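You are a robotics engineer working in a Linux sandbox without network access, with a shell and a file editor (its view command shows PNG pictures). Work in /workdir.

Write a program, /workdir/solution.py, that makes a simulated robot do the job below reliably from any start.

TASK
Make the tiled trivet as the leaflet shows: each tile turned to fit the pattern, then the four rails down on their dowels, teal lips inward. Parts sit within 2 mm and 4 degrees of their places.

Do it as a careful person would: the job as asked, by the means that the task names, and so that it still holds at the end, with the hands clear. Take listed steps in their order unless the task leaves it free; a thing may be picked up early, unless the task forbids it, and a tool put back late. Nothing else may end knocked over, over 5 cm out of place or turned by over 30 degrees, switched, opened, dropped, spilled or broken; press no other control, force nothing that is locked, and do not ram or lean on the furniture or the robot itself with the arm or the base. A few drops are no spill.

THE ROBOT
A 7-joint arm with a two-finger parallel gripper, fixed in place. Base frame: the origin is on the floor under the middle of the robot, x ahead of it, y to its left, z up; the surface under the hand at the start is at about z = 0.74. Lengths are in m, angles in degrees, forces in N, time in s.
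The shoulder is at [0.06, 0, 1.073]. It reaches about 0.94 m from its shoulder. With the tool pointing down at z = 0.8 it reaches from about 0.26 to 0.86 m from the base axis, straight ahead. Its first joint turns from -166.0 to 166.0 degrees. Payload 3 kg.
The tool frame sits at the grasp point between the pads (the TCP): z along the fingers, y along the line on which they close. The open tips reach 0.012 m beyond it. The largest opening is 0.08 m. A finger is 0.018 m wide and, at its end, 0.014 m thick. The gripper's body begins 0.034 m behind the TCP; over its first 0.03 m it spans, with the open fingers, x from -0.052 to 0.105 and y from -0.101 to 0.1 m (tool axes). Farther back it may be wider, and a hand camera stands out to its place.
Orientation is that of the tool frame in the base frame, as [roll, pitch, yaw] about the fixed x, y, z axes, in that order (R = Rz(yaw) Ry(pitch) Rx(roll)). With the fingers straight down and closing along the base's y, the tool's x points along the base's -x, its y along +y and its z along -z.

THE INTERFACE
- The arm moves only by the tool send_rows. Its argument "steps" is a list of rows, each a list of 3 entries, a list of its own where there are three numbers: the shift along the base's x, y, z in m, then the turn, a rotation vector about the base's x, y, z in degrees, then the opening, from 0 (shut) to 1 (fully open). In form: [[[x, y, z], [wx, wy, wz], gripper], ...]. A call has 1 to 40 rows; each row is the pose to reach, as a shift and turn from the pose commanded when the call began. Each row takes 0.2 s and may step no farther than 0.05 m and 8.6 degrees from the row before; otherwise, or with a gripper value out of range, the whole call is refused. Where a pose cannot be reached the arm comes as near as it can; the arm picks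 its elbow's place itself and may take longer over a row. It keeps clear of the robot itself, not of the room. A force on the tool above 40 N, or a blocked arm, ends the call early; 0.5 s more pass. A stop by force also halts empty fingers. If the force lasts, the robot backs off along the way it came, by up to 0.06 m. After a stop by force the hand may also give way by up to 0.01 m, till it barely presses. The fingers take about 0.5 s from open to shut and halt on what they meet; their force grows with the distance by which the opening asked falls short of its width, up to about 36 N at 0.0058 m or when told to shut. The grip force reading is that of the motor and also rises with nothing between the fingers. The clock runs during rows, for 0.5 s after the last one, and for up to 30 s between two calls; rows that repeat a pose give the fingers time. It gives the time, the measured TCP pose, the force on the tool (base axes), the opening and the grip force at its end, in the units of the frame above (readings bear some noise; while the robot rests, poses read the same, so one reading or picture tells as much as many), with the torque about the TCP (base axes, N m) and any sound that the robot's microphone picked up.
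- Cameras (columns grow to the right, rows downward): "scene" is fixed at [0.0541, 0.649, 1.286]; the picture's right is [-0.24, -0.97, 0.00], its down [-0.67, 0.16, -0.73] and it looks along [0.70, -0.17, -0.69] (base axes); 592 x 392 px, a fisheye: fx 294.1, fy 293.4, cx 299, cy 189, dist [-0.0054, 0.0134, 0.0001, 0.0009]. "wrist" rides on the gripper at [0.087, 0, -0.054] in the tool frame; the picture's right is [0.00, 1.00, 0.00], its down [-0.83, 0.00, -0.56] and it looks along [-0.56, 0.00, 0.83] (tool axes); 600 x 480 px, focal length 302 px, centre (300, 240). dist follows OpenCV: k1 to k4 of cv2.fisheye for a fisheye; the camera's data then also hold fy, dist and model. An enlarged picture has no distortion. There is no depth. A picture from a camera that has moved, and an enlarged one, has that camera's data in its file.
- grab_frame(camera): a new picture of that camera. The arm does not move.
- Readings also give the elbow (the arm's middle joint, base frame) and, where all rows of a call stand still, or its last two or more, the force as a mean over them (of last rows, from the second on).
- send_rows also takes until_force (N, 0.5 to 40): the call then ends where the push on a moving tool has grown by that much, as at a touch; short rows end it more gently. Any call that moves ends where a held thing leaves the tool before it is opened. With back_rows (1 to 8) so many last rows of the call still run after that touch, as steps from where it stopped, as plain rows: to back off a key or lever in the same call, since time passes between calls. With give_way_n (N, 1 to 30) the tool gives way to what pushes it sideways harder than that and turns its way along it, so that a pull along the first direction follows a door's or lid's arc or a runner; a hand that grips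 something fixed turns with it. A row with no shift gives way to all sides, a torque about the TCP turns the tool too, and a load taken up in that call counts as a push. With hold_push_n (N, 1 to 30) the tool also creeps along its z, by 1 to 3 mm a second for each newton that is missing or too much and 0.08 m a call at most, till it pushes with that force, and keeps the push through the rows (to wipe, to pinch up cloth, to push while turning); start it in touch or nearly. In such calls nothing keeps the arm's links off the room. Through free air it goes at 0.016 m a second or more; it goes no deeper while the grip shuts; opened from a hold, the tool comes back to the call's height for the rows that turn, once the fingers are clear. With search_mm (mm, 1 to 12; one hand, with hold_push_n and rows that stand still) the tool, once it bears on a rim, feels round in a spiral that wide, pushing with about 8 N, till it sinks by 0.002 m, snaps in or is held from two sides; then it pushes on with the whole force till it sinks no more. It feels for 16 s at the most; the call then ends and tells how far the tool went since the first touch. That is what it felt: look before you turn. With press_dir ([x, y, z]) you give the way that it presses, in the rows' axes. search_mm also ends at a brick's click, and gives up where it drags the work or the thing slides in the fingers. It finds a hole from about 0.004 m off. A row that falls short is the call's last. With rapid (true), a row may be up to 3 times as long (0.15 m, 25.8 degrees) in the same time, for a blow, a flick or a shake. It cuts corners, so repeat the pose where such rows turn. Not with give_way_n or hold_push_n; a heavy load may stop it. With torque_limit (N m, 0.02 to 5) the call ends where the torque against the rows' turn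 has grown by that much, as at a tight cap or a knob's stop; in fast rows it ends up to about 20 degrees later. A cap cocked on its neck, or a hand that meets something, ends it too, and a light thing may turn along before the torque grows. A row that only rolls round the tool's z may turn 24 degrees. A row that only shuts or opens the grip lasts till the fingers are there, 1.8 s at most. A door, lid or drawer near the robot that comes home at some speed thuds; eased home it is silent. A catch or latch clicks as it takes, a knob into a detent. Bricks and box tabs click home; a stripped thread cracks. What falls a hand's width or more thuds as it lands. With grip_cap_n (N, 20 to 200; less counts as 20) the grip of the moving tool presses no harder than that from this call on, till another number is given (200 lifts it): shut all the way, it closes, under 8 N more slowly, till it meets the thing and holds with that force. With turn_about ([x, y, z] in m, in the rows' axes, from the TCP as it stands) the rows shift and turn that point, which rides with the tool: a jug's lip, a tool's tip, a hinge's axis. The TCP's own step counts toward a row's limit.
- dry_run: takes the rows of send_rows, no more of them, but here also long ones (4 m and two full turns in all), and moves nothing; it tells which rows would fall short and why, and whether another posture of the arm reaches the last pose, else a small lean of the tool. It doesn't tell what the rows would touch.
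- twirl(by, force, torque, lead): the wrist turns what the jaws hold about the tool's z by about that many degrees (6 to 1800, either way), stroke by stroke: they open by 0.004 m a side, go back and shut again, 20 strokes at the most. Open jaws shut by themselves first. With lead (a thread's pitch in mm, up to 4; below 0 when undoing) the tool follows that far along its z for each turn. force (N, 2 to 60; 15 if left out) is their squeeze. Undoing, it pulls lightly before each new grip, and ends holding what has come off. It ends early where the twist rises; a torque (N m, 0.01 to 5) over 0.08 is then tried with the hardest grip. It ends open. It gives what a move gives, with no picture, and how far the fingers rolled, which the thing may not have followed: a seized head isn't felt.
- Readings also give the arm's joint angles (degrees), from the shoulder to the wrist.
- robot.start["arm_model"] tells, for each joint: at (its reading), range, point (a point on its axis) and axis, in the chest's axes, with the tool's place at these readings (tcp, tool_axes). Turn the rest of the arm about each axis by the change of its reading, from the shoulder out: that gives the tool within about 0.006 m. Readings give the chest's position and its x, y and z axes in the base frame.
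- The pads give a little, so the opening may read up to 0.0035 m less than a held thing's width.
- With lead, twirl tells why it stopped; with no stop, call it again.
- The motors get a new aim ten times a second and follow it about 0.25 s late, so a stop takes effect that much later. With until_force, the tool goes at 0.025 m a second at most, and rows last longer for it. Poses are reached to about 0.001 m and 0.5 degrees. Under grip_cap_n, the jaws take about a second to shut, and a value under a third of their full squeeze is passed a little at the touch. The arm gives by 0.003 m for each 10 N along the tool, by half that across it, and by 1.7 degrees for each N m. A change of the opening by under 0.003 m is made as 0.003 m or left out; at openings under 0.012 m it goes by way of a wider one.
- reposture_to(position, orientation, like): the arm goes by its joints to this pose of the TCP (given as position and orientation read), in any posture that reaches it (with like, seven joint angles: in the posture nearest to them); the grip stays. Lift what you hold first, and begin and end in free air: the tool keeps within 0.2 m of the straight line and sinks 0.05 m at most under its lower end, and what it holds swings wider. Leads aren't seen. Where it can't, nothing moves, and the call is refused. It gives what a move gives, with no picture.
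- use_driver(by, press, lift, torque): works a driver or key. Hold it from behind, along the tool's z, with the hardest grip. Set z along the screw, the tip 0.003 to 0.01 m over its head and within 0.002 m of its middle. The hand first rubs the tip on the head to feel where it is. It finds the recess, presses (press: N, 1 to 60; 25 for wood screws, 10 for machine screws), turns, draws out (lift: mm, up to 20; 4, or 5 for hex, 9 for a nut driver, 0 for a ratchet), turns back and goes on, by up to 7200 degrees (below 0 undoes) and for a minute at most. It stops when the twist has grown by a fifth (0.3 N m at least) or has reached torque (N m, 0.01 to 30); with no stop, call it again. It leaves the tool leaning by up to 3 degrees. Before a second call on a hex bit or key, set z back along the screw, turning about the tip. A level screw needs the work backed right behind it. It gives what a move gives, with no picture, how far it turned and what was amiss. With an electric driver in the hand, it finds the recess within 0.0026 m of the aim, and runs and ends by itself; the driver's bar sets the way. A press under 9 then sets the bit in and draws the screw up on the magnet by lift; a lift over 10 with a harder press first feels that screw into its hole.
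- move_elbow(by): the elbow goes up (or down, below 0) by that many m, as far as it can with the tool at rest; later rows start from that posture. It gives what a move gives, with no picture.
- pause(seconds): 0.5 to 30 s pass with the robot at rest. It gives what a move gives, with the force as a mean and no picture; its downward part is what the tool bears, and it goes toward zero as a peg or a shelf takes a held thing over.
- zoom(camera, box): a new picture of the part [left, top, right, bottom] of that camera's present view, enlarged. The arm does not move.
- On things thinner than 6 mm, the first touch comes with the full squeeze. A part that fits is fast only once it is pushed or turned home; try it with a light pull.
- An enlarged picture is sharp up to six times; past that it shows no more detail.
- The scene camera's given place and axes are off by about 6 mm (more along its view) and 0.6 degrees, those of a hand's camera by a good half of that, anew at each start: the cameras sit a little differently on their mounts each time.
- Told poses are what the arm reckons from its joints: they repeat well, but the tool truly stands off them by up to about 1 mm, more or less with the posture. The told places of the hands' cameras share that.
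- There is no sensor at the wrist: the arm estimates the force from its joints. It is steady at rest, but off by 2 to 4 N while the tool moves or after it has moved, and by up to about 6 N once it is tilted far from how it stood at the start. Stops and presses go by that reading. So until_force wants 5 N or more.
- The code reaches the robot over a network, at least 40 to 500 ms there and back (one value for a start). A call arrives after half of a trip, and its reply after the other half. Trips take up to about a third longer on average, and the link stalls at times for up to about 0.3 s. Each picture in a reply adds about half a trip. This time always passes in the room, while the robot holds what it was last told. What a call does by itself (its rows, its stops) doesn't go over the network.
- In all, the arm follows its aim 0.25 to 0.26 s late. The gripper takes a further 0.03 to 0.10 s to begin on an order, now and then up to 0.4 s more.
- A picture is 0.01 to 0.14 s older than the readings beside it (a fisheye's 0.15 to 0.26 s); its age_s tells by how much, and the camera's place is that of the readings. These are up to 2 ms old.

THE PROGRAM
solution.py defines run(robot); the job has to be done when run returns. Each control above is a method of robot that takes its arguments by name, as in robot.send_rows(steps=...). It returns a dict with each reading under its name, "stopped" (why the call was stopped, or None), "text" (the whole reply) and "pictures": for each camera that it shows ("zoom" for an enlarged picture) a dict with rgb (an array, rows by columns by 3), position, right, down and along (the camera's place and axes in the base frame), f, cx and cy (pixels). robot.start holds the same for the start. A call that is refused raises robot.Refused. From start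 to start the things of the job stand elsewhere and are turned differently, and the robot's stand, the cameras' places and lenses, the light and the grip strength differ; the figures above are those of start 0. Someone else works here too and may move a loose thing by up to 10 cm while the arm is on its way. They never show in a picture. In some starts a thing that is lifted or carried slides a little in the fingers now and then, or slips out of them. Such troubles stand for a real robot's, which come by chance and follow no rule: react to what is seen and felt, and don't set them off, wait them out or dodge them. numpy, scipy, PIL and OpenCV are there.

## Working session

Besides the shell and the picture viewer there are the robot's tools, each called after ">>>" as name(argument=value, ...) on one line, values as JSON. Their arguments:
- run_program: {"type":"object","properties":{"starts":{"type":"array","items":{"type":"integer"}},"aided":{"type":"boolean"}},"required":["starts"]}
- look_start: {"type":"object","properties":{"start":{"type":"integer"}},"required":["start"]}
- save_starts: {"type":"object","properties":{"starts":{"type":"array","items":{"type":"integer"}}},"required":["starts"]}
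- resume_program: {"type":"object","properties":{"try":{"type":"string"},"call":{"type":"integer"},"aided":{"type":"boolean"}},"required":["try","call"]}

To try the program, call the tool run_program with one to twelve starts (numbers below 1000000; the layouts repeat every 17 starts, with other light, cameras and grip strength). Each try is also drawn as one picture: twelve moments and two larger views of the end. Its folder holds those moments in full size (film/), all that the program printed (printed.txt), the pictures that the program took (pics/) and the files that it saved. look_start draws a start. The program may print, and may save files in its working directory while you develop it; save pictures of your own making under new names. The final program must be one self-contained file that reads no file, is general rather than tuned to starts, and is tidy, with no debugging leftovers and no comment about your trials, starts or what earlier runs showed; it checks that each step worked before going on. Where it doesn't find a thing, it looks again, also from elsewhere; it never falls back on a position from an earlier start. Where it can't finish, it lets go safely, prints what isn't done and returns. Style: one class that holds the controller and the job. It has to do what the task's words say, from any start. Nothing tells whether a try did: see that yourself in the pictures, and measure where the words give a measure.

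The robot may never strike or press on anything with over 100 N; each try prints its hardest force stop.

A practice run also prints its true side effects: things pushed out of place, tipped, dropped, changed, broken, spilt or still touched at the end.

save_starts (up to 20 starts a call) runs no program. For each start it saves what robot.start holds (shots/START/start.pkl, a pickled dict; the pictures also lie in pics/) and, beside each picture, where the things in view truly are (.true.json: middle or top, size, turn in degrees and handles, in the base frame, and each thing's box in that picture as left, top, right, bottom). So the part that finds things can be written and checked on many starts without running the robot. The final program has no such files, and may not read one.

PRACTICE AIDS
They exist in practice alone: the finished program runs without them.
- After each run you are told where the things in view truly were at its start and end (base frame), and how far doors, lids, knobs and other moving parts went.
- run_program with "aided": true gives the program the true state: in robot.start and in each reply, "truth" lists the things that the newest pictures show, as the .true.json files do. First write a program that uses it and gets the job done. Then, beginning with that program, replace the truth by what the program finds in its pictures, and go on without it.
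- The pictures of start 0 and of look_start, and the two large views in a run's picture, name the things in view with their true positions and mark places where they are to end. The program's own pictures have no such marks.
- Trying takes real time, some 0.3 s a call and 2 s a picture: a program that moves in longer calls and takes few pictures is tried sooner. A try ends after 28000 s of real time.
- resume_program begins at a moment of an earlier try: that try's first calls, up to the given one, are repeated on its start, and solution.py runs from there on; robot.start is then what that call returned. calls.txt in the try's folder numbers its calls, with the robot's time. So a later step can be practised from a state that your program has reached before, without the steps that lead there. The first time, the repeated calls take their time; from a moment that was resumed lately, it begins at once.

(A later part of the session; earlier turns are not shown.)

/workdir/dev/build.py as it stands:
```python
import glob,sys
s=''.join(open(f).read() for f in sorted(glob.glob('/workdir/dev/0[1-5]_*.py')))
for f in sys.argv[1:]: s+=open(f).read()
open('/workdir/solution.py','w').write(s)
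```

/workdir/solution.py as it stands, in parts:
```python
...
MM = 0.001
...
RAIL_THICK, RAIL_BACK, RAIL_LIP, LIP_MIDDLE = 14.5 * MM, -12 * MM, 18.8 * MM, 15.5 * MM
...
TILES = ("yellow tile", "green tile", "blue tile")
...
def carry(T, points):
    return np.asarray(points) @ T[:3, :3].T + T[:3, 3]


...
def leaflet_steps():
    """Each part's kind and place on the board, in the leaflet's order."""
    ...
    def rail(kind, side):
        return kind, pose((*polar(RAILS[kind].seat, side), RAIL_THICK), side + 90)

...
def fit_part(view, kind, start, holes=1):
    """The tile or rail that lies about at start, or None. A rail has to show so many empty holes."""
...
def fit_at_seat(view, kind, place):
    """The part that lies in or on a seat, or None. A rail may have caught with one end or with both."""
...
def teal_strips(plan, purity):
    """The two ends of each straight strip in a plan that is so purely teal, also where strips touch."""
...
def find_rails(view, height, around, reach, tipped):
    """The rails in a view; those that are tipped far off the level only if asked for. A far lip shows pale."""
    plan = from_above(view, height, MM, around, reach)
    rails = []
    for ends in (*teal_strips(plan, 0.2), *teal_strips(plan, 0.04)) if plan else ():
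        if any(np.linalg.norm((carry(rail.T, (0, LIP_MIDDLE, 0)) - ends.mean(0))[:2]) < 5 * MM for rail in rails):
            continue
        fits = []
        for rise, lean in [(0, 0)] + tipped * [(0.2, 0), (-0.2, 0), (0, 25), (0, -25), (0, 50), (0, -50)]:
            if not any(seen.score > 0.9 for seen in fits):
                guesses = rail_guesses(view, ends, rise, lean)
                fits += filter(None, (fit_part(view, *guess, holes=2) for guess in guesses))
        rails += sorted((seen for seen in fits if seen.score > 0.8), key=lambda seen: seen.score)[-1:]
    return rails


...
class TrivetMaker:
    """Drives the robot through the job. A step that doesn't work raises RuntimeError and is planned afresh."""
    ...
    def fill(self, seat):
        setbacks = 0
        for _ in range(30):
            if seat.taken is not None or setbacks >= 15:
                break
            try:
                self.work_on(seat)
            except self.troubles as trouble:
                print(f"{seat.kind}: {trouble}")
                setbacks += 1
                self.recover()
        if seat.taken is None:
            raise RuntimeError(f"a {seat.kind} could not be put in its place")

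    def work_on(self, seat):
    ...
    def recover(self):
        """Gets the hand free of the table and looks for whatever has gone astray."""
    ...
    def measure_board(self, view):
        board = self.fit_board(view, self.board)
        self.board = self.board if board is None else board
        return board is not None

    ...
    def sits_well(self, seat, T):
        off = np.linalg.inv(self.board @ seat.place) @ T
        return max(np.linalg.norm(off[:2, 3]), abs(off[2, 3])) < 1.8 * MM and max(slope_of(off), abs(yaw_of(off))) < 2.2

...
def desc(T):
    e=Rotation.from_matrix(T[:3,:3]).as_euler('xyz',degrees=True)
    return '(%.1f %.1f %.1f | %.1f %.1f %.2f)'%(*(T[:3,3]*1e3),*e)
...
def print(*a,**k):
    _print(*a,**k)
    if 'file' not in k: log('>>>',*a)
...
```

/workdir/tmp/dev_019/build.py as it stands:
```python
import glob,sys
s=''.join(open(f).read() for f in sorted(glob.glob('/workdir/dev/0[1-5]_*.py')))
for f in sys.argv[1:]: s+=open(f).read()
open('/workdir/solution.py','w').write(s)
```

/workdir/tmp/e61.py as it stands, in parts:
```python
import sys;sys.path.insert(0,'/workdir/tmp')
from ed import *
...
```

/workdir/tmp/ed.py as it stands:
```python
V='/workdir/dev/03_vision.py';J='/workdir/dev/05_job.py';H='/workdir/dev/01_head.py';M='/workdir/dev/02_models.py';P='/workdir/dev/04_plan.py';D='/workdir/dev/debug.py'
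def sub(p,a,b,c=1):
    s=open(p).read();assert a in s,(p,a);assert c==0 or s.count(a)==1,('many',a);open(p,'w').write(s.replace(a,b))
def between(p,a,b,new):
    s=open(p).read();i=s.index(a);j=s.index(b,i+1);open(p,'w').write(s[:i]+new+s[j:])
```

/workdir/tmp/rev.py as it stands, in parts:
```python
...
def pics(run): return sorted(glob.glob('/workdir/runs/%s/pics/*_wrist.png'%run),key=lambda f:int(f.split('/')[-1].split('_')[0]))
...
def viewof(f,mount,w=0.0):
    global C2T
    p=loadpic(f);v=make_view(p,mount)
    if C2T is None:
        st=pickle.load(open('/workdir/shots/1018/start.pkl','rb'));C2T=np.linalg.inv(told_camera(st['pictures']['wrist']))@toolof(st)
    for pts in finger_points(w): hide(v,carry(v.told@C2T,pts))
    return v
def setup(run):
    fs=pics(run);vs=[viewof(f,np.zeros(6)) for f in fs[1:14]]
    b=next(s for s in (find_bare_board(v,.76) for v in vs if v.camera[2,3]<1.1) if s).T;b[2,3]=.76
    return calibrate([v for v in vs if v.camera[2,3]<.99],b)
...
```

```bash
cd /workdir && cat > tmp/e62.py <<'E'
import sys;sys.path.insert(0,'/workdir/tmp')
from ed import *
sub(J,'''                setbacks += 1
                self.recover()
''','''                self.recover()
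                at_hand = self.held is not None or any(part.kind == seat.kind for part in self.loose)
                setbacks += 1 if at_hand else 4
''')
between(V,'''    for ends in (*teal_strips(plan, 0.2)''','''            if not any(seen.score > 0.9 for seen in fits):''','''    strips = [(ends, tipped) for ends in teal_strips(plan, 0.2)] if plan else []
    strips += [(ends, False) for ends in teal_strips(plan, 0.04)] if plan else []
    for ends, may_tip in strips:
        if any(np.linalg.norm((carry(rail.T, (0, LIP_MIDDLE, 0)) - ends.mean(0))[:2]) < 5 * MM for rail in rails):
            continue
        fits = []
        for rise, lean in [(0, 0)] + may_tip * [(0.2, 0), (-0.2, 0), (0, 25), (0, -25), (0, 50), (0, -50)]:
''')
E
python tmp/e62.py && python dev/build.py && awk 'length>120' solution.py; diff tmp/final_v6.py solution.py
cat > tmp/rev12.py <<'E'
import sys,os;sys.path.insert(0,'/workdir/tmp')
from rev import *
from multiprocessing import Pool
def job(run):
    try: mount,board=setup(run)
    except Exception: return run,'no setup'
    m=TrivetMaker.__new__(TrivetMaker);m.board=board
    m.seats=[SimpleNamespace(kind=k,place=p,taken=p if k in TILES else None) for k,p in leaflet_steps()]
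    n=low=0;bad=[]
    for f in pics(run)[-22:]:
        v=viewof(f,mount,0.04)
        if not m.measure_board(v): continue
        for s in m.seats[12:]:
            a=fit_part(v,s.kind,m.board@s.place,holes=0)
            if a and m.sits_well(s,a.T):
                n+=1
                if a.score<.9:
                    low+=1;b=fit_at_seat(v,s.kind,m.board@s.place)
                    if not m.sits_well(s,b.T): bad.append((f[-13:-10],s.kind,round(a.score,2),round(b.score,2),round(b.doubt*1e3,1),desc(np.linalg.inv(m.board@s.place)@b.T)))
    return run,n,low,bad
if __name__=='__main__':
    cv2.setNumThreads(1)
    with Pool(2) as p:
        for r in p.imap(job,['047_start1026','047_start1034','045_start1024','045_start1025','040_start1019','040_start1020','040_start1021','040_start1022','041_start1023','041_start1028','041_start1033']): print(*r,flush=True)
E
OMP_NUM_THREADS=1 OPENBLAS_NUM_THREADS=1 timeout 120 python tmp/rev12.py
```

```text
528a529,543
> def fit_at_seat(view, kind, place):
>     """The part that lies in or on a seat, or None. A rail may have caught with one end or with both."""
>     starts = [place]
>     if kind in RAILS:
>         pitch = np.degrees(DOWEL_HEIGHT / (RAILS[kind].half + RAILS[kind].hole))
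>         starts += [raised(place, 0.6 * DOWEL_HEIGHT) @ turned((0, side * pitch, 0)) for side in (-1, 1)]
>         starts += [raised(place, DOWEL_HEIGHT)]
>     best = None
>     for start in starts:
>         part = fit_part(view, kind, start, holes=0) if best is None or best.score < 0.9 else None
>         if part is not None and (best is None or part.score > best.score + 0.05):
>             best = part
>     return best
> 
> 
601c616,618
<     for ends in (*teal_strips(plan, 0.2), *teal_strips(plan, 0.04)) if plan else ():
---
>     strips = [(ends, tipped) for ends in teal_strips(plan, 0.2)] if plan else []
>     strips += [(ends, False) for ends in teal_strips(plan, 0.04)] if plan else []
>     for ends, may_tip in strips:
605c622
<         for rise, lean in [(0, 0)] + tipped * [(0.2, 0), (-0.2, 0), (0, 25), (0, -25), (0, 50), (0, -50)]:
---
>         for rise, lean in [(0, 0)] + may_tip * [(0.2, 0), (-0.2, 0), (0, 25), (0, -25), (0, 50), (0, -50)]:
922d938
<                 setbacks += 1
923a940,941
>                 at_hand = self.held is not None or any(part.kind == seat.kind for part in self.loose)
>                 setbacks += 1 if at_hand else 4
1643,1644c1661,1662
<     def slide_to(self, goal, step, force=TOUCH_FORCE):
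<         self.follow(glide(self.tool, goal, step), hold_push_n=force, press_dir=(-UP).tolist())
---
>     def slide(self, way, force=TOUCH_FORCE):
>         self.follow(way, hold_push_n=force, press_dir=(-UP).tolist())
1661c1679
<         self.slide_to(beyond @ end, MM)
---
>         self.slide(glide(self.tool, beyond @ end, MM))
1663a1682,1693
>     def work_down(self, part, seat, radius):
>         """Moves the high end of a rail round under the fingertips, so that it slips off what it has caught on."""
>         target = self.board @ seat.place
>         spot = np.array([np.copysign(RAILS[seat.kind].hole - 0.02, part.T[2, 0]), 0, 0])
>         astray = carry(part.T, spot) - carry(target, spot)
>         self.touch(pose(astray) @ self.fingertip_pose(carry(target, spot)), TOUCH_FORCE)
>         middle = pose(-astray * [1, 1, 0]) @ self.tool
>         circle = [pose((*polar(radius, yaw_of(target) - 90 + angle), 0)) @ middle for angle in range(0, 361, 20)]
>         self.slide(glide(self.tool, circle[0], MM) + circle + glide(circle[-1], middle, MM))
>         self.withdraw(raised(self.tool, 0.02))
>         self.press(seat)
> 
1678c1708
<         self.slide_to(pose(shift) @ self.tool, 2 * MM)
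---
>         self.slide(glide(self.tool, pose(shift) @ self.tool, 2 * MM))
1693c1723
<         self.slide_to(pose(inward * (too_far + ARM_GIVE)) @ self.tool, 2 * MM, PRESS_FORCE)
---
>         self.slide(glide(self.tool, pose(inward * (too_far + ARM_GIVE)) @ self.tool, 2 * MM), PRESS_FORCE)
1710c1740
<                 part = fit_part(view, seat.kind, self.board @ seat.place, holes=0)
---
>                 part = fit_at_seat(view, seat.kind, self.board @ seat.place)
1721c1751
<         """Takes a seat for filled if its part is seen to sit well, after a nudge or two if need be."""
---
>         """Takes a seat for filled if its part is seen to sit well, after some help from the fingertips if need be."""
1723,1724c1753,1754
<         for _ in range(3):
<             if self.sits_well(seat, part.T) or seat.kind in RAILS or not self.nearly_in(seat, part):
---
>         for radius in (3 * MM, 4 * MM, 5 * MM):
>             if self.sits_well(seat, part.T) or not self.nearly_in(seat, part):
1726c1756,1759
<             self.nudge(part, seat)
---
>             if seat.kind in RAILS:
>                 self.work_down(part, seat, radius)
>             else:
>                 self.nudge(part, seat)
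047_start1026 13 5 []
047_start1034 9 4 []
045_start1024 17 11 []
045_start1025 14 6 []
040_start1019 13 11 []
040_start1020 13 11 []
040_start1021 21 13 []
040_start1022 15 11 []
041_start1023 15 7 []
041_start1028 13 7 []
041_start1033 19 9 []
```

```bash
cd /workdir && cp solution.py tmp/final_v7.py; python -c "import ast;ast.parse(open('solution.py').read())"; grep -nE "open\(|pickle|truth|log\(" solution.py
```

```text
(no output)
```

>>> run_program(starts=[1053,202,1027,1037,1029])

```text
start 1053: the program ran to its end; ended at 564 s after 311 calls; force stops 0; side effects: none; picture: runs/052_start1053/film.png
truly, at the start (base frame, m): blue tile middle [0.619, 0.149, 0.754], turned 47.0 degrees; green tile middle [0.675, 0.314, 0.754], turned 45.0 degrees; green tile middle [0.619, 0.369, 0.754], turned -138.0 degrees; blue tile middle [0.564, 0.314, 0.754], turned -136.0 degrees; green tile middle [0.81, 0.342, 0.753], turned 5.0 degrees; yellow tile middle [0.675, 0.204, 0.754], turned 43.0 degrees; yellow tile middle [0.73, 0.259, 0.754], turned 133.0 degrees; green tile middle [0.736, 0.4, 0.754], turned 135.0 degrees; blue tile middle [0.619, 0.259, 0.754], turned 138.0 degrees; green tile middle [0.509, 0.259, 0.754], turned 133.0 degrees; green tile middle [0.675, 0.451, 0.754], turned -100.0 degrees; blue tile middle [0.564, 0.204, 0.754], turned -133.0 degrees; long rail middle [0.311, 0.642, 0.756], turned -130.0 degrees; long rail middle [0.22, 0.72, 0.756], turned -130.0 degrees; short rail middle [0.266, 0.681, 0.756], turned -130.0 degrees; short rail middle [0.19, 0.797, 0.756], turned -110.0 degrees
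truly, at the end (base frame, m): blue tile middle [0.49, 0.644, 0.765], turned -135.0 degrees; green tile middle [0.564, 0.496, 0.765], turned 45.0 degrees; green tile middle [0.454, 0.607, 0.765], turned -135.0 degrees; blue tile middle [0.527, 0.46, 0.765], turned 45.0 degrees; green tile middle [0.527, 0.607, 0.765], turned 135.0 degrees; yellow tile middle [0.527, 0.534, 0.765], turned 45.0 degrees; yellow tile middle [0.491, 0.57, 0.765], turned -135.0 degrees; green tile middle [0.564, 0.57, 0.765], turned 135.0 degrees; blue tile middle [0.417, 0.57, 0.765], turned -45.0 degrees; green tile middle [0.454, 0.533, 0.765], turned -45.0 degrees; green tile middle [0.49, 0.497, 0.765], turned -45.0 degrees; blue tile middle [0.601, 0.533, 0.765], turned 135.0 degrees; long rail middle [0.446, 0.489, 0.767], turned -45.0 degrees; long rail middle [0.572, 0.614, 0.767], turned 135.0 degrees; short rail middle [0.428, 0.632, 0.767], turned -135.0 degrees; short rail middle [0.59, 0.47, 0.767], turned 45.0 degrees
yellow tile: in place
yellow tile: in place
green tile: in place
green tile: in place
green tile: in place
green tile: in place
green tile: in place
green tile: in place
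blue tile: in place
blue tile: in place
blue tile: in place
blue tile: in place
short rail: in place
short rail: in place
long rail: in place
long rail: in place
The trivet is made.

start 202: the program ran to its end; ended at 675 s after 326 calls; force stops 0; side effects: none; picture: runs/052_start202/film.png
truly, at the start (base frame, m): blue tile middle [0.689, 0.149, 0.752], turned -12.0 degrees; green tile middle [0.71, 0.349, 0.754], turned 45.0 degrees; green tile middle [0.667, 0.404, 0.754], turned -36.0 degrees; blue tile middle [0.6, 0.349, 0.754], turned -136.0 degrees; green tile middle [0.871, 0.332, 0.752], turned -29.0 degrees; yellow tile middle [0.71, 0.239, 0.754], turned 43.0 degrees; yellow tile middle [0.765, 0.294, 0.754], turned 133.0 degrees; green tile middle [0.765, 0.405, 0.754], turned 43.0 degrees; blue tile middle [0.655, 0.294, 0.754], turned 138.0 degrees; green tile middle [0.544, 0.294, 0.754], turned 133.0 degrees; green tile middle [0.71, 0.46, 0.754], turned -132.0 degrees; blue tile middle [0.6, 0.239, 0.754], turned -133.0 degrees; long rail middle [0.407, 0.712, 0.754], turned -141.0 degrees; long rail middle [0.241, 0.763, 0.756], turned -135.0 degrees; short rail middle [0.284, 0.72, 0.756], turned -135.0 degrees; short rail middle [0.182, 0.821, 0.756], turned 34.0 degrees
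truly, at the end (base frame, m): blue tile middle [0.532, 0.643, 0.765], turned -147.0 degrees; green tile middle [0.489, 0.615, 0.765], turned -147.0 degrees; green tile middle [0.574, 0.484, 0.765], turned 33.0 degrees; blue tile middle [0.53, 0.456, 0.765], turned 33.0 degrees; green tile middle [0.56, 0.599, 0.765], turned 123.0 degrees; yellow tile middle [0.545, 0.527, 0.765], turned 33.0 degrees; yellow tile middle [0.517, 0.571, 0.765], turned -147.0 degrees; green tile middle [0.588, 0.556, 0.765], turned 123.0 degrees; blue tile middle [0.445, 0.586, 0.765], turned -57.0 degrees; green tile middle [0.502, 0.499, 0.765], turned -57.0 degrees; green tile middle [0.474, 0.543, 0.765], turned -57.0 degrees; blue tile middle [0.617, 0.512, 0.765], turned 123.0 degrees; long rail middle [0.605, 0.598, 0.767], turned 123.0 degrees; long rail middle [0.457, 0.501, 0.767], turned -57.0 degrees; short rail middle [0.468, 0.645, 0.767], turned -147.0 degrees; short rail middle [0.594, 0.454, 0.767], turned 33.0 degrees
yellow tile: in place
yellow tile: in place
green tile: in place
green tile: in place
green tile: in place
green tile: in place
green tile: in place
green tile: in place
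blue tile: in place
blue tile: in place
blue tile: in place
blue tile: in place
short rail: in place
short rail: in place
long rail: in place
long rail: in place
The trivet is made.

start 1027: the program ran to its end; ended at 618 s after 319 calls; force stops 0; side effects: none; picture: runs/052_start1027/film.png
truly, at the start (base frame, m): blue tile middle [0.493, -0.383, 0.754], turned 2.0 degrees; green tile middle [0.649, -0.305, 0.754], turned 0.0 degrees; green tile middle [0.649, -0.227, 0.754], turned 177.0 degrees; blue tile middle [0.577, -0.205, 0.754], turned 85.0 degrees; green tile middle [0.763, -0.43, 0.752], turned -134.0 degrees; yellow tile middle [0.571, -0.383, 0.754], turned -2.0 degrees; yellow tile middle [0.649, -0.383, 0.754], turned 88.0 degrees; green tile middle [0.727, -0.305, 0.754], turned -2.0 degrees; blue tile middle [0.571, -0.305, 0.754], turned 93.0 degrees; green tile middle [0.493, -0.211, 0.754], turned 58.0 degrees; green tile middle [0.727, -0.227, 0.754], turned -177.0 degrees; blue tile middle [0.48, -0.319, 0.754], turned -95.0 degrees; long rail middle [0.644, 0.195, 0.756], turned -173.0 degrees; long rail middle [0.63, 0.314, 0.756], turned -173.0 degrees; short rail middle [0.637, 0.254, 0.756], turned -173.0 degrees; short rail middle [0.623, 0.373, 0.756], turned -173.0 degrees
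truly, at the end (base frame, m): blue tile middle [0.752, 0.058, 0.765], turned -180.0 degrees; green tile middle [0.7, 0.058, 0.765], turned 180.0 degrees; green tile middle [0.648, -0.046, 0.765], turned -90.0 degrees; blue tile middle [0.648, 0.058, 0.765], turned -90.0 degrees; green tile middle [0.752, 0.006, 0.765], turned 90.0 degrees; yellow tile middle [0.7, 0.006, 0.765], turned 180.0 degrees; yellow tile middle [0.7, -0.046, 0.765], turned 0.0 degrees; green tile middle [0.7, -0.098, 0.765], turned 0.0 degrees; blue tile middle [0.648, -0.098, 0.765], turned 0.0 degrees; green tile middle [0.752, -0.046, 0.765], turned 90.0 degrees; green tile middle [0.648, 0.006, 0.765], turned -90.0 degrees; blue tile middle [0.752, -0.098, 0.765], turned 90.0 degrees; long rail middle [0.789, -0.02, 0.767], turned 90.0 degrees; long rail middle [0.612, -0.02, 0.767], turned -90.0 degrees; short rail middle [0.7, 0.094, 0.767], turned -180.0 degrees; short rail middle [0.7, -0.135, 0.767], turned 0.0 degrees
yellow tile: in place
yellow tile: in place
green tile: in place
green tile: in place
green tile: in place
green tile: in place
green tile: in place
green tile: in place
blue tile: in place
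blue tile: in place
blue tile: in place
blue tile: in place
short rail: in place
short rail: in place
long rail: the long rail slipped out of the fingers
long rail: in place
long rail: in place
The trivet is made.

start 1037: the program ran to its end; ended at 626 s after 311 calls; force stops 0; side effects: none; picture: runs/052_start1037/film.png
truly, at the start (base frame, m): blue tile middle [0.658, 0.1, 0.754], turned -142.0 degrees; green tile middle [0.734, 0.265, 0.754], turned -58.0 degrees; green tile middle [0.655, 0.334, 0.754], turned -138.0 degrees; blue tile middle [0.575, 0.295, 0.754], turned -103.0 degrees; green tile middle [0.849, 0.248, 0.753], turned 21.0 degrees; yellow tile middle [0.71, 0.168, 0.754], turned 43.0 degrees; yellow tile middle [0.794, 0.191, 0.753], turned -27.0 degrees; green tile middle [0.795, 0.345, 0.754], turned 134.0 degrees; blue tile middle [0.655, 0.224, 0.754], turned 138.0 degrees; green tile middle [0.544, 0.224, 0.754], turned 133.0 degrees; green tile middle [0.721, 0.365, 0.754], turned 44.0 degrees; blue tile middle [0.6, 0.168, 0.754], turned -133.0 degrees; long rail middle [0.353, 0.613, 0.756], turned 33.0 degrees; long rail middle [0.296, 0.753, 0.756], turned 44.0 degrees; short rail middle [0.295, 0.667, 0.756], turned -137.0 degrees; short rail middle [0.213, 0.754, 0.756], turned -137.0 degrees
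truly, at the end (base frame, m): blue tile middle [0.526, 0.609, 0.765], turned -135.0 degrees; green tile middle [0.526, 0.462, 0.765], turned -45.0 degrees; green tile middle [0.6, 0.461, 0.765], turned 45.0 degrees; blue tile middle [0.453, 0.535, 0.765], turned -45.0 degrees; green tile middle [0.563, 0.571, 0.765], turned 135.0 degrees; yellow tile middle [0.563, 0.498, 0.765], turned 45.0 degrees; yellow tile middle [0.526, 0.535, 0.765], turned -135.0 degrees; green tile middle [0.6, 0.534, 0.765], turned 135.0 degrees; blue tile middle [0.563, 0.424, 0.765], turned 45.0 degrees; green tile middle [0.489, 0.498, 0.765], turned -45.0 degrees; green tile middle [0.489, 0.571, 0.765], turned -135.0 degrees; blue tile middle [0.636, 0.498, 0.765], turned 135.0 degrees; long rail middle [0.482, 0.454, 0.767], turned -45.0 degrees; long rail middle [0.607, 0.579, 0.767], turned 135.0 degrees; short rail middle [0.625, 0.435, 0.767], turned 45.0 degrees; short rail middle [0.463, 0.597, 0.767], turned -135.0 degrees
yellow tile: in place
yellow tile: in place
green tile: in place
green tile: in place
green tile: in place
green tile: in place
green tile: in place
green tile: in place
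blue tile: in place
blue tile: in place
blue tile: in place
blue tile: in place
short rail: in place
short rail: in place
long rail: in place
long rail: in place
The trivet is made.

start 1029: the program ran to its end; ended at 642 s after 308 calls; force stops 0; side effects: none; picture: runs/052_start1029/film.png
truly, at the start (base frame, m): blue tile middle [0.705, 0.074, 0.754], turned -44.0 degrees; green tile middle [0.73, 0.247, 0.754], turned -136.0 degrees; green tile middle [0.69, 0.299, 0.754], turned -138.0 degrees; blue tile middle [0.635, 0.243, 0.754], turned -136.0 degrees; green tile middle [0.907, 0.215, 0.751], turned 95.0 degrees; yellow tile middle [0.775, 0.116, 0.754], turned -62.0 degrees; yellow tile middle [0.8, 0.188, 0.754], turned 133.0 degrees; green tile middle [0.8, 0.299, 0.754], turned 43.0 degrees; blue tile middle [0.69, 0.188, 0.754], turned 138.0 degrees; green tile middle [0.58, 0.188, 0.754], turned 133.0 degrees; green tile middle [0.745, 0.354, 0.754], turned -132.0 degrees; blue tile middle [0.635, 0.133, 0.754], turned -133.0 degrees; long rail middle [0.41, 0.581, 0.756], turned -132.0 degrees; long rail middle [0.321, 0.662, 0.756], turned -132.0 degrees; short rail middle [0.408, 0.665, 0.756], turned 47.0 degrees; short rail middle [0.277, 0.702, 0.756], turned -132.0 degrees
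truly, at the end (base frame, m): blue tile middle [0.562, 0.573, 0.765], turned -135.0 degrees; green tile middle [0.525, 0.536, 0.765], turned -135.0 degrees; green tile middle [0.561, 0.426, 0.765], turned -45.0 degrees; blue tile middle [0.598, 0.388, 0.765], turned 45.0 degrees; green tile middle [0.598, 0.536, 0.765], turned 135.0 degrees; yellow tile middle [0.561, 0.499, 0.765], turned -135.0 degrees; yellow tile middle [0.598, 0.462, 0.765], turned 45.0 degrees; green tile middle [0.635, 0.499, 0.765], turned 135.0 degrees; blue tile middle [0.487, 0.499, 0.765], turned -45.0 degrees; green tile middle [0.525, 0.462, 0.765], turned -45.0 degrees; green tile middle [0.635, 0.426, 0.765], turned 45.0 degrees; blue tile middle [0.672, 0.462, 0.765], turned 135.0 degrees; long rail middle [0.517, 0.419, 0.767], turned -45.0 degrees; long rail middle [0.642, 0.544, 0.767], turned 135.0 degrees; short rail middle [0.499, 0.562, 0.767], turned -135.0 degrees; short rail middle [0.661, 0.4, 0.767], turned 45.0 degrees
yellow tile: in place
yellow tile: in place
green tile: in place
green tile: in place
green tile: in place
green tile: in place
green tile: in place
green tile: in place
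blue tile: in place
blue tile: in place
blue tile: in place
blue tile: in place
short rail: in place
short rail: in place
long rail: in place
long rail: in place
The trivet is made.
```

```bash
cd /workdir && python tmp/judge.py <<'E'
1053: blue tile middle [0.49, 0.644, 0.765], turned -135.0 degrees; green tile middle [0.564, 0.496, 0.765], turned 45.0 degrees; green tile middle [0.454, 0.607, 0.765], turned -135.0 degrees; blue tile middle [0.527, 0.46, 0.765], turned 45.0 degrees; green tile middle [0.527, 0.607, 0.765], turned 135.0 degrees; yellow tile middle [0.527, 0.534, 0.765], turned 45.0 degrees; yellow tile middle [0.491, 0.57, 0.765], turned -135.0 degrees; green tile middle [0.564, 0.57, 0.765], turned 135.0 degrees; blue tile middle [0.417, 0.57, 0.765], turned -45.0 degrees; green tile middle [0.454, 0.533, 0.765], turned -45.0 degrees; green tile middle [0.49, 0.497, 0.765], turned -45.0 degrees; blue tile middle [0.601, 0.533, 0.765], turned 135.0 degrees; long rail middle [0.446, 0.489, 0.767], turned -45.0 degrees; long rail middle [0.572, 0.614, 0.767], turned 135.0 degrees; short rail middle [0.428, 0.632, 0.767], turned -135.0 degrees; short rail middle [0.59, 0.47, 0.767], turned 45.0 degrees
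202: blue tile middle [0.532, 0.643, 0.765], turned -147.0 degrees; green tile middle [0.489, 0.615, 0.765], turned -147.0 degrees; green tile middle [0.574, 0.484, 0.765], turned 33.0 degrees; blue tile middle [0.53, 0.456, 0.765], turned 33.0 degrees; green tile middle [0.56, 0.599, 0.765], turned 123.0 degrees; yellow tile middle [0.545, 0.527, 0.765], turned 33.0 degrees; yellow tile middle [0.517, 0.571, 0.765], turned -147.0 degrees; green tile middle [0.588, 0.556, 0.765], turned 123.0 degrees; blue tile middle [0.445, 0.586, 0.765], turned -57.0 degrees; green tile middle [0.502, 0.499, 0.765], turned -57.0 degrees; green tile middle [0.474, 0.543, 0.765], turned -57.0 degrees; blue tile middle [0.617, 0.512, 0.765], turned 123.0 degrees; long rail middle [0.605, 0.598, 0.767], turned 123.0 degrees; long rail middle [0.457, 0.501, 0.767], turned -57.0 degrees; short rail middle [0.468, 0.645, 0.767], turned -147.0 degrees; short rail middle [0.594, 0.454, 0.767], turned 33.0 degrees
1027: blue tile middle [0.752, 0.058, 0.765], turned -180.0 degrees; green tile middle [0.7, 0.058, 0.765], turned 180.0 degrees; green tile middle [0.648, -0.046, 0.765], turned -90.0 degrees; blue tile middle [0.648, 0.058, 0.765], turned -90.0 degrees; green tile middle [0.752, 0.006, 0.765], turned 90.0 degrees; yellow tile middle [0.7, 0.006, 0.765], turned 180.0 degrees; yellow tile middle [0.7, -0.046, 0.765], turned 0.0 degrees; green tile middle [0.7, -0.098, 0.765], turned 0.0 degrees; blue tile middle [0.648, -0.098, 0.765], turned 0.0 degrees; green tile middle [0.752, -0.046, 0.765], turned 90.0 degrees; green tile middle [0.648, 0.006, 0.765], turned -90.0 degrees; blue tile middle [0.752, -0.098, 0.765], turned 90.0 degrees; long rail middle [0.789, -0.02, 0.767], turned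 90.0 degrees; long rail middle [0.612, -0.02, 0.767], turned -90.0 degrees; short rail middle [0.7, 0.094, 0.767], turned -180.0 degrees; short rail middle [0.7, -0.135, 0.767], turned 0.0 degrees
1037: blue tile middle [0.526, 0.609, 0.765], turned -135.0 degrees; green tile middle [0.526, 0.462, 0.765], turned -45.0 degrees; green tile middle [0.6, 0.461, 0.765], turned 45.0 degrees; blue tile middle [0.453, 0.535, 0.765], turned -45.0 degrees; green tile middle [0.563, 0.571, 0.765], turned 135.0 degrees; yellow tile middle [0.563, 0.498, 0.765], turned 45.0 degrees; yellow tile middle [0.526, 0.535, 0.765], turned -135.0 degrees; green tile middle [0.6, 0.534, 0.765], turned 135.0 degrees; blue tile middle [0.563, 0.424, 0.765], turned 45.0 degrees; green tile middle [0.489, 0.498, 0.765], turned -45.0 degrees; green tile middle [0.489, 0.571, 0.765], turned -135.0 degrees; blue tile middle [0.636, 0.498, 0.765], turned 135.0 degrees; long rail middle [0.482, 0.454, 0.767], turned -45.0 degrees; long rail middle [0.607, 0.579, 0.767], turned 135.0 degrees; short rail middle [0.625, 0.435, 0.767], turned 45.0 degrees; short rail middle [0.463, 0.597, 0.767], turned -135.0 degrees
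1029: blue tile middle [0.562, 0.573, 0.765], turned -135.0 degrees; green tile middle [0.525, 0.536, 0.765], turned -135.0 degrees; green tile middle [0.561, 0.426, 0.765], turned -45.0 degrees; blue tile middle [0.598, 0.388, 0.765], turned 45.0 degrees; green tile middle [0.598, 0.536, 0.765], turned 135.0 degrees; yellow tile middle [0.561, 0.499, 0.765], turned -135.0 degrees; yellow tile middle [0.598, 0.462, 0.765], turned 45.0 degrees; green tile middle [0.635, 0.499, 0.765], turned 135.0 degrees; blue tile middle [0.487, 0.499, 0.765], turned -45.0 degrees; green tile middle [0.525, 0.462, 0.765], turned -45.0 degrees; green tile middle [0.635, 0.426, 0.765], turned 45.0 degrees; blue tile middle [0.672, 0.462, 0.765], turned 135.0 degrees; long rail middle [0.517, 0.419, 0.767], turned -45.0 degrees; long rail middle [0.642, 0.544, 0.767], turned 135.0 degrees; short rail middle [0.499, 0.562, 0.767], turned -135.0 degrees; short rail middle [0.661, 0.4, 0.767], turned 45.0 degrees
E
```

```text
1053 16 parts; worst xy 1.2 mm, z 0.0 mm; turn offsets {'yellow tile': [-90], 'green tile': [90], 'blue tile': [-180], 'short rail': [0], 'long rail': [0]}
202 16 parts; worst xy 1.1 mm, z 0.0 mm; turn offsets {'yellow tile': [-90], 'green tile': [90], 'blue tile': [180], 'short rail': [0], 'long rail': [0]}
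1027 16 parts; worst xy 0.4 mm, z 0.0 mm; turn offsets {'yellow tile': [-90], 'green tile': [90], 'blue tile': [-180], 'short rail': [0], 'long rail': [0]}
1037 16 parts; worst xy 0.9 mm, z 0.0 mm; turn offsets {'yellow tile': [-90], 'green tile': [90], 'blue tile': [-180], 'short rail': [0], 'long rail': [0]}
1029 16 parts; worst xy 1.3 mm, z 0.0 mm; turn offsets {'yellow tile': [-90], 'green tile': [90], 'blue tile': [-180], 'short rail': [0], 'long rail': [0]}
```

>>> run_program(starts=[1030,1031,1032,1038,1041])

```text
start 1030: the program ran to its end; ended at 616 s after 310 calls; force stops 0; side effects: none; picture: runs/053_start1030/film.png
truly, at the start (base frame, m): blue tile middle [0.627, 0.143, 0.754], turned 47.0 degrees; green tile middle [0.683, 0.308, 0.754], turned 45.0 degrees; green tile middle [0.628, 0.364, 0.754], turned -138.0 degrees; blue tile middle [0.572, 0.309, 0.754], turned -136.0 degrees; green tile middle [0.833, 0.271, 0.751], turned -25.0 degrees; yellow tile middle [0.682, 0.198, 0.754], turned 43.0 degrees; yellow tile middle [0.738, 0.253, 0.754], turned 132.0 degrees; green tile middle [0.738, 0.363, 0.754], turned 42.0 degrees; blue tile middle [0.627, 0.253, 0.754], turned 137.0 degrees; green tile middle [0.517, 0.254, 0.754], turned 133.0 degrees; green tile middle [0.666, 0.419, 0.754], turned 145.0 degrees; blue tile middle [0.572, 0.199, 0.754], turned -133.0 degrees; long rail middle [0.369, 0.704, 0.756], turned 66.0 degrees; long rail middle [0.241, 0.737, 0.756], turned -122.0 degrees; short rail middle [0.292, 0.705, 0.756], turned -122.0 degrees; short rail middle [0.19, 0.768, 0.756], turned -122.0 degrees
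truly, at the end (base frame, m): blue tile middle [0.49, 0.644, 0.765], turned -135.0 degrees; green tile middle [0.564, 0.496, 0.765], turned 46.0 degrees; green tile middle [0.454, 0.607, 0.765], turned -135.0 degrees; blue tile middle [0.528, 0.46, 0.765], turned 45.0 degrees; green tile middle [0.527, 0.607, 0.765], turned 135.0 degrees; yellow tile middle [0.491, 0.57, 0.765], turned -135.0 degrees; yellow tile middle [0.528, 0.533, 0.765], turned 45.0 degrees; green tile middle [0.49, 0.497, 0.765], turned -45.0 degrees; blue tile middle [0.418, 0.57, 0.765], turned -45.0 degrees; green tile middle [0.564, 0.57, 0.765], turned 135.0 degrees; green tile middle [0.454, 0.533, 0.765], turned -45.0 degrees; blue tile middle [0.601, 0.533, 0.765], turned 135.0 degrees; long rail middle [0.572, 0.614, 0.767], turned 135.0 degrees; long rail middle [0.446, 0.489, 0.767], turned -45.0 degrees; short rail middle [0.59, 0.471, 0.767], turned 45.0 degrees; short rail middle [0.428, 0.632, 0.767], turned -135.0 degrees
yellow tile: in place
yellow tile: in place
green tile: in place
green tile: in place
green tile: in place
green tile: in place
green tile: in place
green tile: in place
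blue tile: in place
blue tile: in place
blue tile: in place
blue tile: in place
short rail: in place
short rail: in place
long rail: the part met something on the way down
long rail: in place
long rail: in place
The trivet is made.

start 1031: the program ran to its end; ended at 582 s after 300 calls; force stops 0; side effects: none; picture: runs/053_start1031/film.png
truly, at the start (base frame, m): blue tile middle [0.493, -0.383, 0.754], turned 2.0 degrees; green tile middle [0.649, -0.305, 0.754], turned 0.0 degrees; green tile middle [0.649, -0.227, 0.754], turned 177.0 degrees; blue tile middle [0.571, -0.227, 0.754], turned 179.0 degrees; green tile middle [0.775, -0.408, 0.751], turned -153.0 degrees; yellow tile middle [0.571, -0.383, 0.754], turned -2.0 degrees; yellow tile middle [0.659, -0.399, 0.754], turned -172.0 degrees; green tile middle [0.727, -0.305, 0.754], turned -2.0 degrees; blue tile middle [0.571, -0.305, 0.754], turned 93.0 degrees; green tile middle [0.493, -0.184, 0.752], turned 12.0 degrees; green tile middle [0.745, -0.212, 0.754], turned 123.0 degrees; blue tile middle [0.493, -0.258, 0.754], turned -101.0 degrees; long rail middle [0.657, 0.178, 0.756], turned -175.0 degrees; long rail middle [0.646, 0.297, 0.756], turned -175.0 degrees; short rail middle [0.652, 0.237, 0.756], turned -175.0 degrees; short rail middle [0.6, 0.371, 0.756], turned 25.0 degrees
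truly, at the end (base frame, m): blue tile middle [0.752, 0.058, 0.765], turned -180.0 degrees; green tile middle [0.7, 0.058, 0.765], turned 180.0 degrees; green tile middle [0.648, -0.046, 0.765], turned -90.0 degrees; blue tile middle [0.648, 0.058, 0.765], turned -90.0 degrees; green tile middle [0.752, 0.006, 0.765], turned 90.0 degrees; yellow tile middle [0.7, 0.006, 0.765], turned -180.0 degrees; yellow tile middle [0.7, -0.046, 0.765], turned 0.0 degrees; green tile middle [0.7, -0.098, 0.765], turned 0.0 degrees; blue tile middle [0.648, -0.098, 0.765], turned 0.0 degrees; green tile middle [0.752, -0.046, 0.765], turned 90.0 degrees; green tile middle [0.648, 0.006, 0.765], turned -90.0 degrees; blue tile middle [0.752, -0.098, 0.765], turned 90.0 degrees; long rail middle [0.612, -0.02, 0.767], turned -90.0 degrees; long rail middle [0.789, -0.02, 0.767], turned 90.0 degrees; short rail middle [0.7, 0.094, 0.767], turned 180.0 degrees; short rail middle [0.7, -0.134, 0.767], turned 0.0 degrees
yellow tile: in place
yellow tile: in place
green tile: in place
green tile: in place
green tile: in place
green tile: in place
green tile: in place
green tile: in place
blue tile: in place
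blue tile: in place
blue tile: in place
blue tile: in place
short rail: in place
short rail: in place
long rail: in place
long rail: in place
The trivet is made.

start 1032: the program ran to its end; ended at 474 s after 165 calls; force stops 0; side effects: none; picture: runs/053_start1032/film.png
truly, at the start (base frame, m): blue tile middle [0.495, -0.461, 0.754], turned -68.0 degrees; green tile middle [0.649, -0.355, 0.754], turned 0.0 degrees; green tile middle [0.649, -0.277, 0.754], turned 177.0 degrees; blue tile middle [0.571, -0.277, 0.754], turned 179.0 degrees; green tile middle [0.783, -0.436, 0.75], turned 65.0 degrees; yellow tile middle [0.571, -0.433, 0.754], turned -2.0 degrees; yellow tile middle [0.649, -0.433, 0.754], turned 88.0 degrees; green tile middle [0.727, -0.355, 0.754], turned -2.0 degrees; blue tile middle [0.571, -0.355, 0.754], turned 93.0 degrees; green tile middle [0.493, -0.277, 0.754], turned 88.0 degrees; green tile middle [0.727, -0.277, 0.754], turned -177.0 degrees; blue tile middle [0.493, -0.355, 0.754], turned -178.0 degrees; long rail middle [0.64, 0.133, 0.756], turned 173.0 degrees; long rail middle [0.654, 0.253, 0.756], turned 173.0 degrees; short rail middle [0.647, 0.193, 0.756], turned 173.0 degrees; short rail middle [0.634, 0.319, 0.756], turned 158.0 degrees
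truly, at the end (base frame, m): blue tile middle [0.495, -0.461, 0.754], turned -68.0 degrees; green tile middle [0.7, 0.008, 0.765], turned 180.0 degrees; green tile middle [0.648, -0.044, 0.765], turned -90.0 degrees; blue tile middle [0.571, -0.277, 0.754], turned 179.0 degrees; green tile middle [0.827, -0.526, 0.745], turned 62.0 degrees; yellow tile middle [0.7, -0.044, 0.765], turned 180.0 degrees; yellow tile middle [0.7, -0.096, 0.765], turned 0.0 degrees; green tile middle [0.648, -0.096, 0.765], turned -90.0 degrees; blue tile middle [0.571, -0.355, 0.754], turned 93.0 degrees; green tile middle [0.752, -0.096, 0.765], turned 89.0 degrees; green tile middle [0.7, -0.148, 0.765], turned 0.0 degrees; blue tile middle [0.493, -0.355, 0.754], turned -178.0 degrees; long rail middle [0.64, 0.133, 0.756], turned 173.0 degrees; long rail middle [0.654, 0.253, 0.756], turned 173.0 degrees; short rail middle [0.647, 0.193, 0.756], turned 173.0 degrees; short rail middle [0.634, 0.319, 0.756], turned 158.0 degrees
yellow tile: in place
yellow tile: in place
green tile: in place
green tile: in place
green tile: in place
green tile: in place
green tile: in place
green tile: a green tile is no longer where it was
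green tile: a green tile is no longer where it was
green tile: a green tile is no longer where it was
green tile: a green tile is no longer where it was
green tile: a green tile is no longer where it was
green tile: a green tile is no longer where it was
green tile: a green tile is no longer where it was
green tile: a green tile is no longer where it was
green tile: a green tile is no longer where it was
green tile: a green tile is no longer where it was
green tile: a green tile is no longer where it was
green tile: a green tile is no longer where it was
green tile: a green tile is no longer where it was
green tile: a green tile is no longer where it was
green tile: a green tile is no longer where it was
Stopped: a green tile could not be put in its place. Not in place: green tile, blue tile, blue tile, blue tile, blue tile, short rail, short rail, long rail, long rail

start 1038: the program ran to its end; ended at 562 s after 315 calls; force stops 0; side effects: none; picture: runs/053_start1038/film.png
truly, at the start (base frame, m): blue tile middle [0.496, -0.388, 0.754], turned 2.0 degrees; green tile middle [0.652, -0.31, 0.754], turned 0.0 degrees; green tile middle [0.652, -0.232, 0.754], turned 177.0 degrees; blue tile middle [0.574, -0.232, 0.754], turned 180.0 degrees; green tile middle [0.86, -0.365, 0.745], turned 83.0 degrees; yellow tile middle [0.574, -0.388, 0.754], turned -2.0 degrees; yellow tile middle [0.704, -0.417, 0.754], turned 24.0 degrees; green tile middle [0.73, -0.31, 0.754], turned -2.0 degrees; blue tile middle [0.574, -0.31, 0.754], turned 93.0 degrees; green tile middle [0.496, -0.232, 0.754], turned 88.0 degrees; green tile middle [0.73, -0.232, 0.754], turned -177.0 degrees; blue tile middle [0.496, -0.31, 0.754], turned -178.0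 degrees; long rail middle [0.634, 0.184, 0.756], turned -172.0 degrees; long rail middle [0.618, 0.303, 0.756], turned -172.0 degrees; short rail middle [0.626, 0.244, 0.756], turned -172.0 degrees; short rail middle [0.61, 0.362, 0.756], turned -172.0 degrees
truly, at the end (base frame, m): blue tile middle [0.752, 0.058, 0.765], turned 180.0 degrees; green tile middle [0.7, 0.058, 0.765], turned 180.0 degrees; green tile middle [0.752, -0.046, 0.765], turned 90.0 degrees; blue tile middle [0.648, -0.098, 0.765], turned 0.0 degrees; green tile middle [0.752, 0.006, 0.765], turned 90.0 degrees; yellow tile middle [0.7, 0.006, 0.765], turned -180.0 degrees; yellow tile middle [0.7, -0.046, 0.765], turned 0.0 degrees; green tile middle [0.7, -0.098, 0.765], turned 0.0 degrees; blue tile middle [0.648, 0.058, 0.765], turned -90.0 degrees; green tile middle [0.648, 0.006, 0.765], turned -90.0 degrees; green tile middle [0.648, -0.046, 0.765], turned -90.0 degrees; blue tile middle [0.752, -0.098, 0.765], turned 90.0 degrees; long rail middle [0.612, -0.02, 0.767], turned -90.0 degrees; long rail middle [0.789, -0.02, 0.767], turned 90.0 degrees; short rail middle [0.7, 0.095, 0.767], turned -180.0 degrees; short rail middle [0.7, -0.134, 0.767], turned 0.0 degrees
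yellow tile: in place
yellow tile: in place
green tile: in place
green tile: in place
green tile: in place
green tile: in place
green tile: in place
green tile: in place
blue tile: in place
blue tile: in place
blue tile: in place
blue tile: in place
short rail: in place
short rail: in place
long rail: in place
long rail: in place
The trivet is made.

start 1041: the program ran to its end; ended at 613 s after 333 calls; force stops 0; side effects: none; picture: runs/053_start1041/film.png
truly, at the start (base frame, m): blue tile middle [0.61, 0.154, 0.753], turned 119.0 degrees; green tile middle [0.639, 0.349, 0.754], turned 45.0 degrees; green tile middle [0.593, 0.404, 0.754], turned -88.0 degrees; blue tile middle [0.529, 0.349, 0.754], turned -136.0 degrees; green tile middle [0.748, 0.525, 0.745], turned -97.0 degrees; yellow tile middle [0.639, 0.239, 0.754], turned 43.0 degrees; yellow tile middle [0.734, 0.269, 0.752], turned 3.0 degrees; green tile middle [0.72, 0.404, 0.754], turned -151.0 degrees; blue tile middle [0.584, 0.294, 0.754], turned 138.0 degrees; green tile middle [0.474, 0.294, 0.754], turned 133.0 degrees; green tile middle [0.639, 0.46, 0.754], turned -132.0 degrees; blue tile middle [0.529, 0.239, 0.754], turned -133.0 degrees; long rail middle [0.274, 0.697, 0.756], turned -137.0 degrees; long rail middle [0.192, 0.785, 0.756], turned -137.0 degrees; short rail middle [0.233, 0.741, 0.756], turned -137.0 degrees; short rail middle [0.152, 0.829, 0.756], turned -137.0 degrees
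truly, at the end (base frame, m): blue tile middle [0.456, 0.679, 0.765], turned -134.0 degrees; green tile middle [0.419, 0.642, 0.765], turned -135.0 degrees; green tile middle [0.455, 0.532, 0.765], turned -45.0 degrees; blue tile middle [0.492, 0.495, 0.765], turned 45.0 degrees; green tile middle [0.492, 0.642, 0.765], turned 135.0 degrees; yellow tile middle [0.492, 0.569, 0.765], turned 45.0 degrees; yellow tile middle [0.455, 0.605, 0.765], turned -135.0 degrees; green tile middle [0.529, 0.532, 0.765], turned 45.0 degrees; blue tile middle [0.382, 0.605, 0.765], turned -45.0 degrees; green tile middle [0.529, 0.605, 0.765], turned 135.0 degrees; green tile middle [0.419, 0.568, 0.765], turned -45.0 degrees; blue tile middle [0.566, 0.568, 0.765], turned 135.0 degrees; long rail middle [0.411, 0.525, 0.767], turned -45.0 degrees; long rail middle [0.536, 0.649, 0.767], turned 135.0 degrees; short rail middle [0.393, 0.668, 0.767], turned -135.0 degrees; short rail middle [0.555, 0.506, 0.767], turned 45.0 degrees
yellow tile: in place
yellow tile: in place
green tile: in place
green tile: in place
green tile: in place
green tile: the green tile slipped out of the fingers
green tile: the green tile slipped out of the fingers
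green tile: in place
green tile: in place
green tile: in place
blue tile: in place
blue tile: in place
blue tile: in place
blue tile: in place
short rail: in place
short rail: in place
long rail: in place
long rail: in place
The trivet is made.
```

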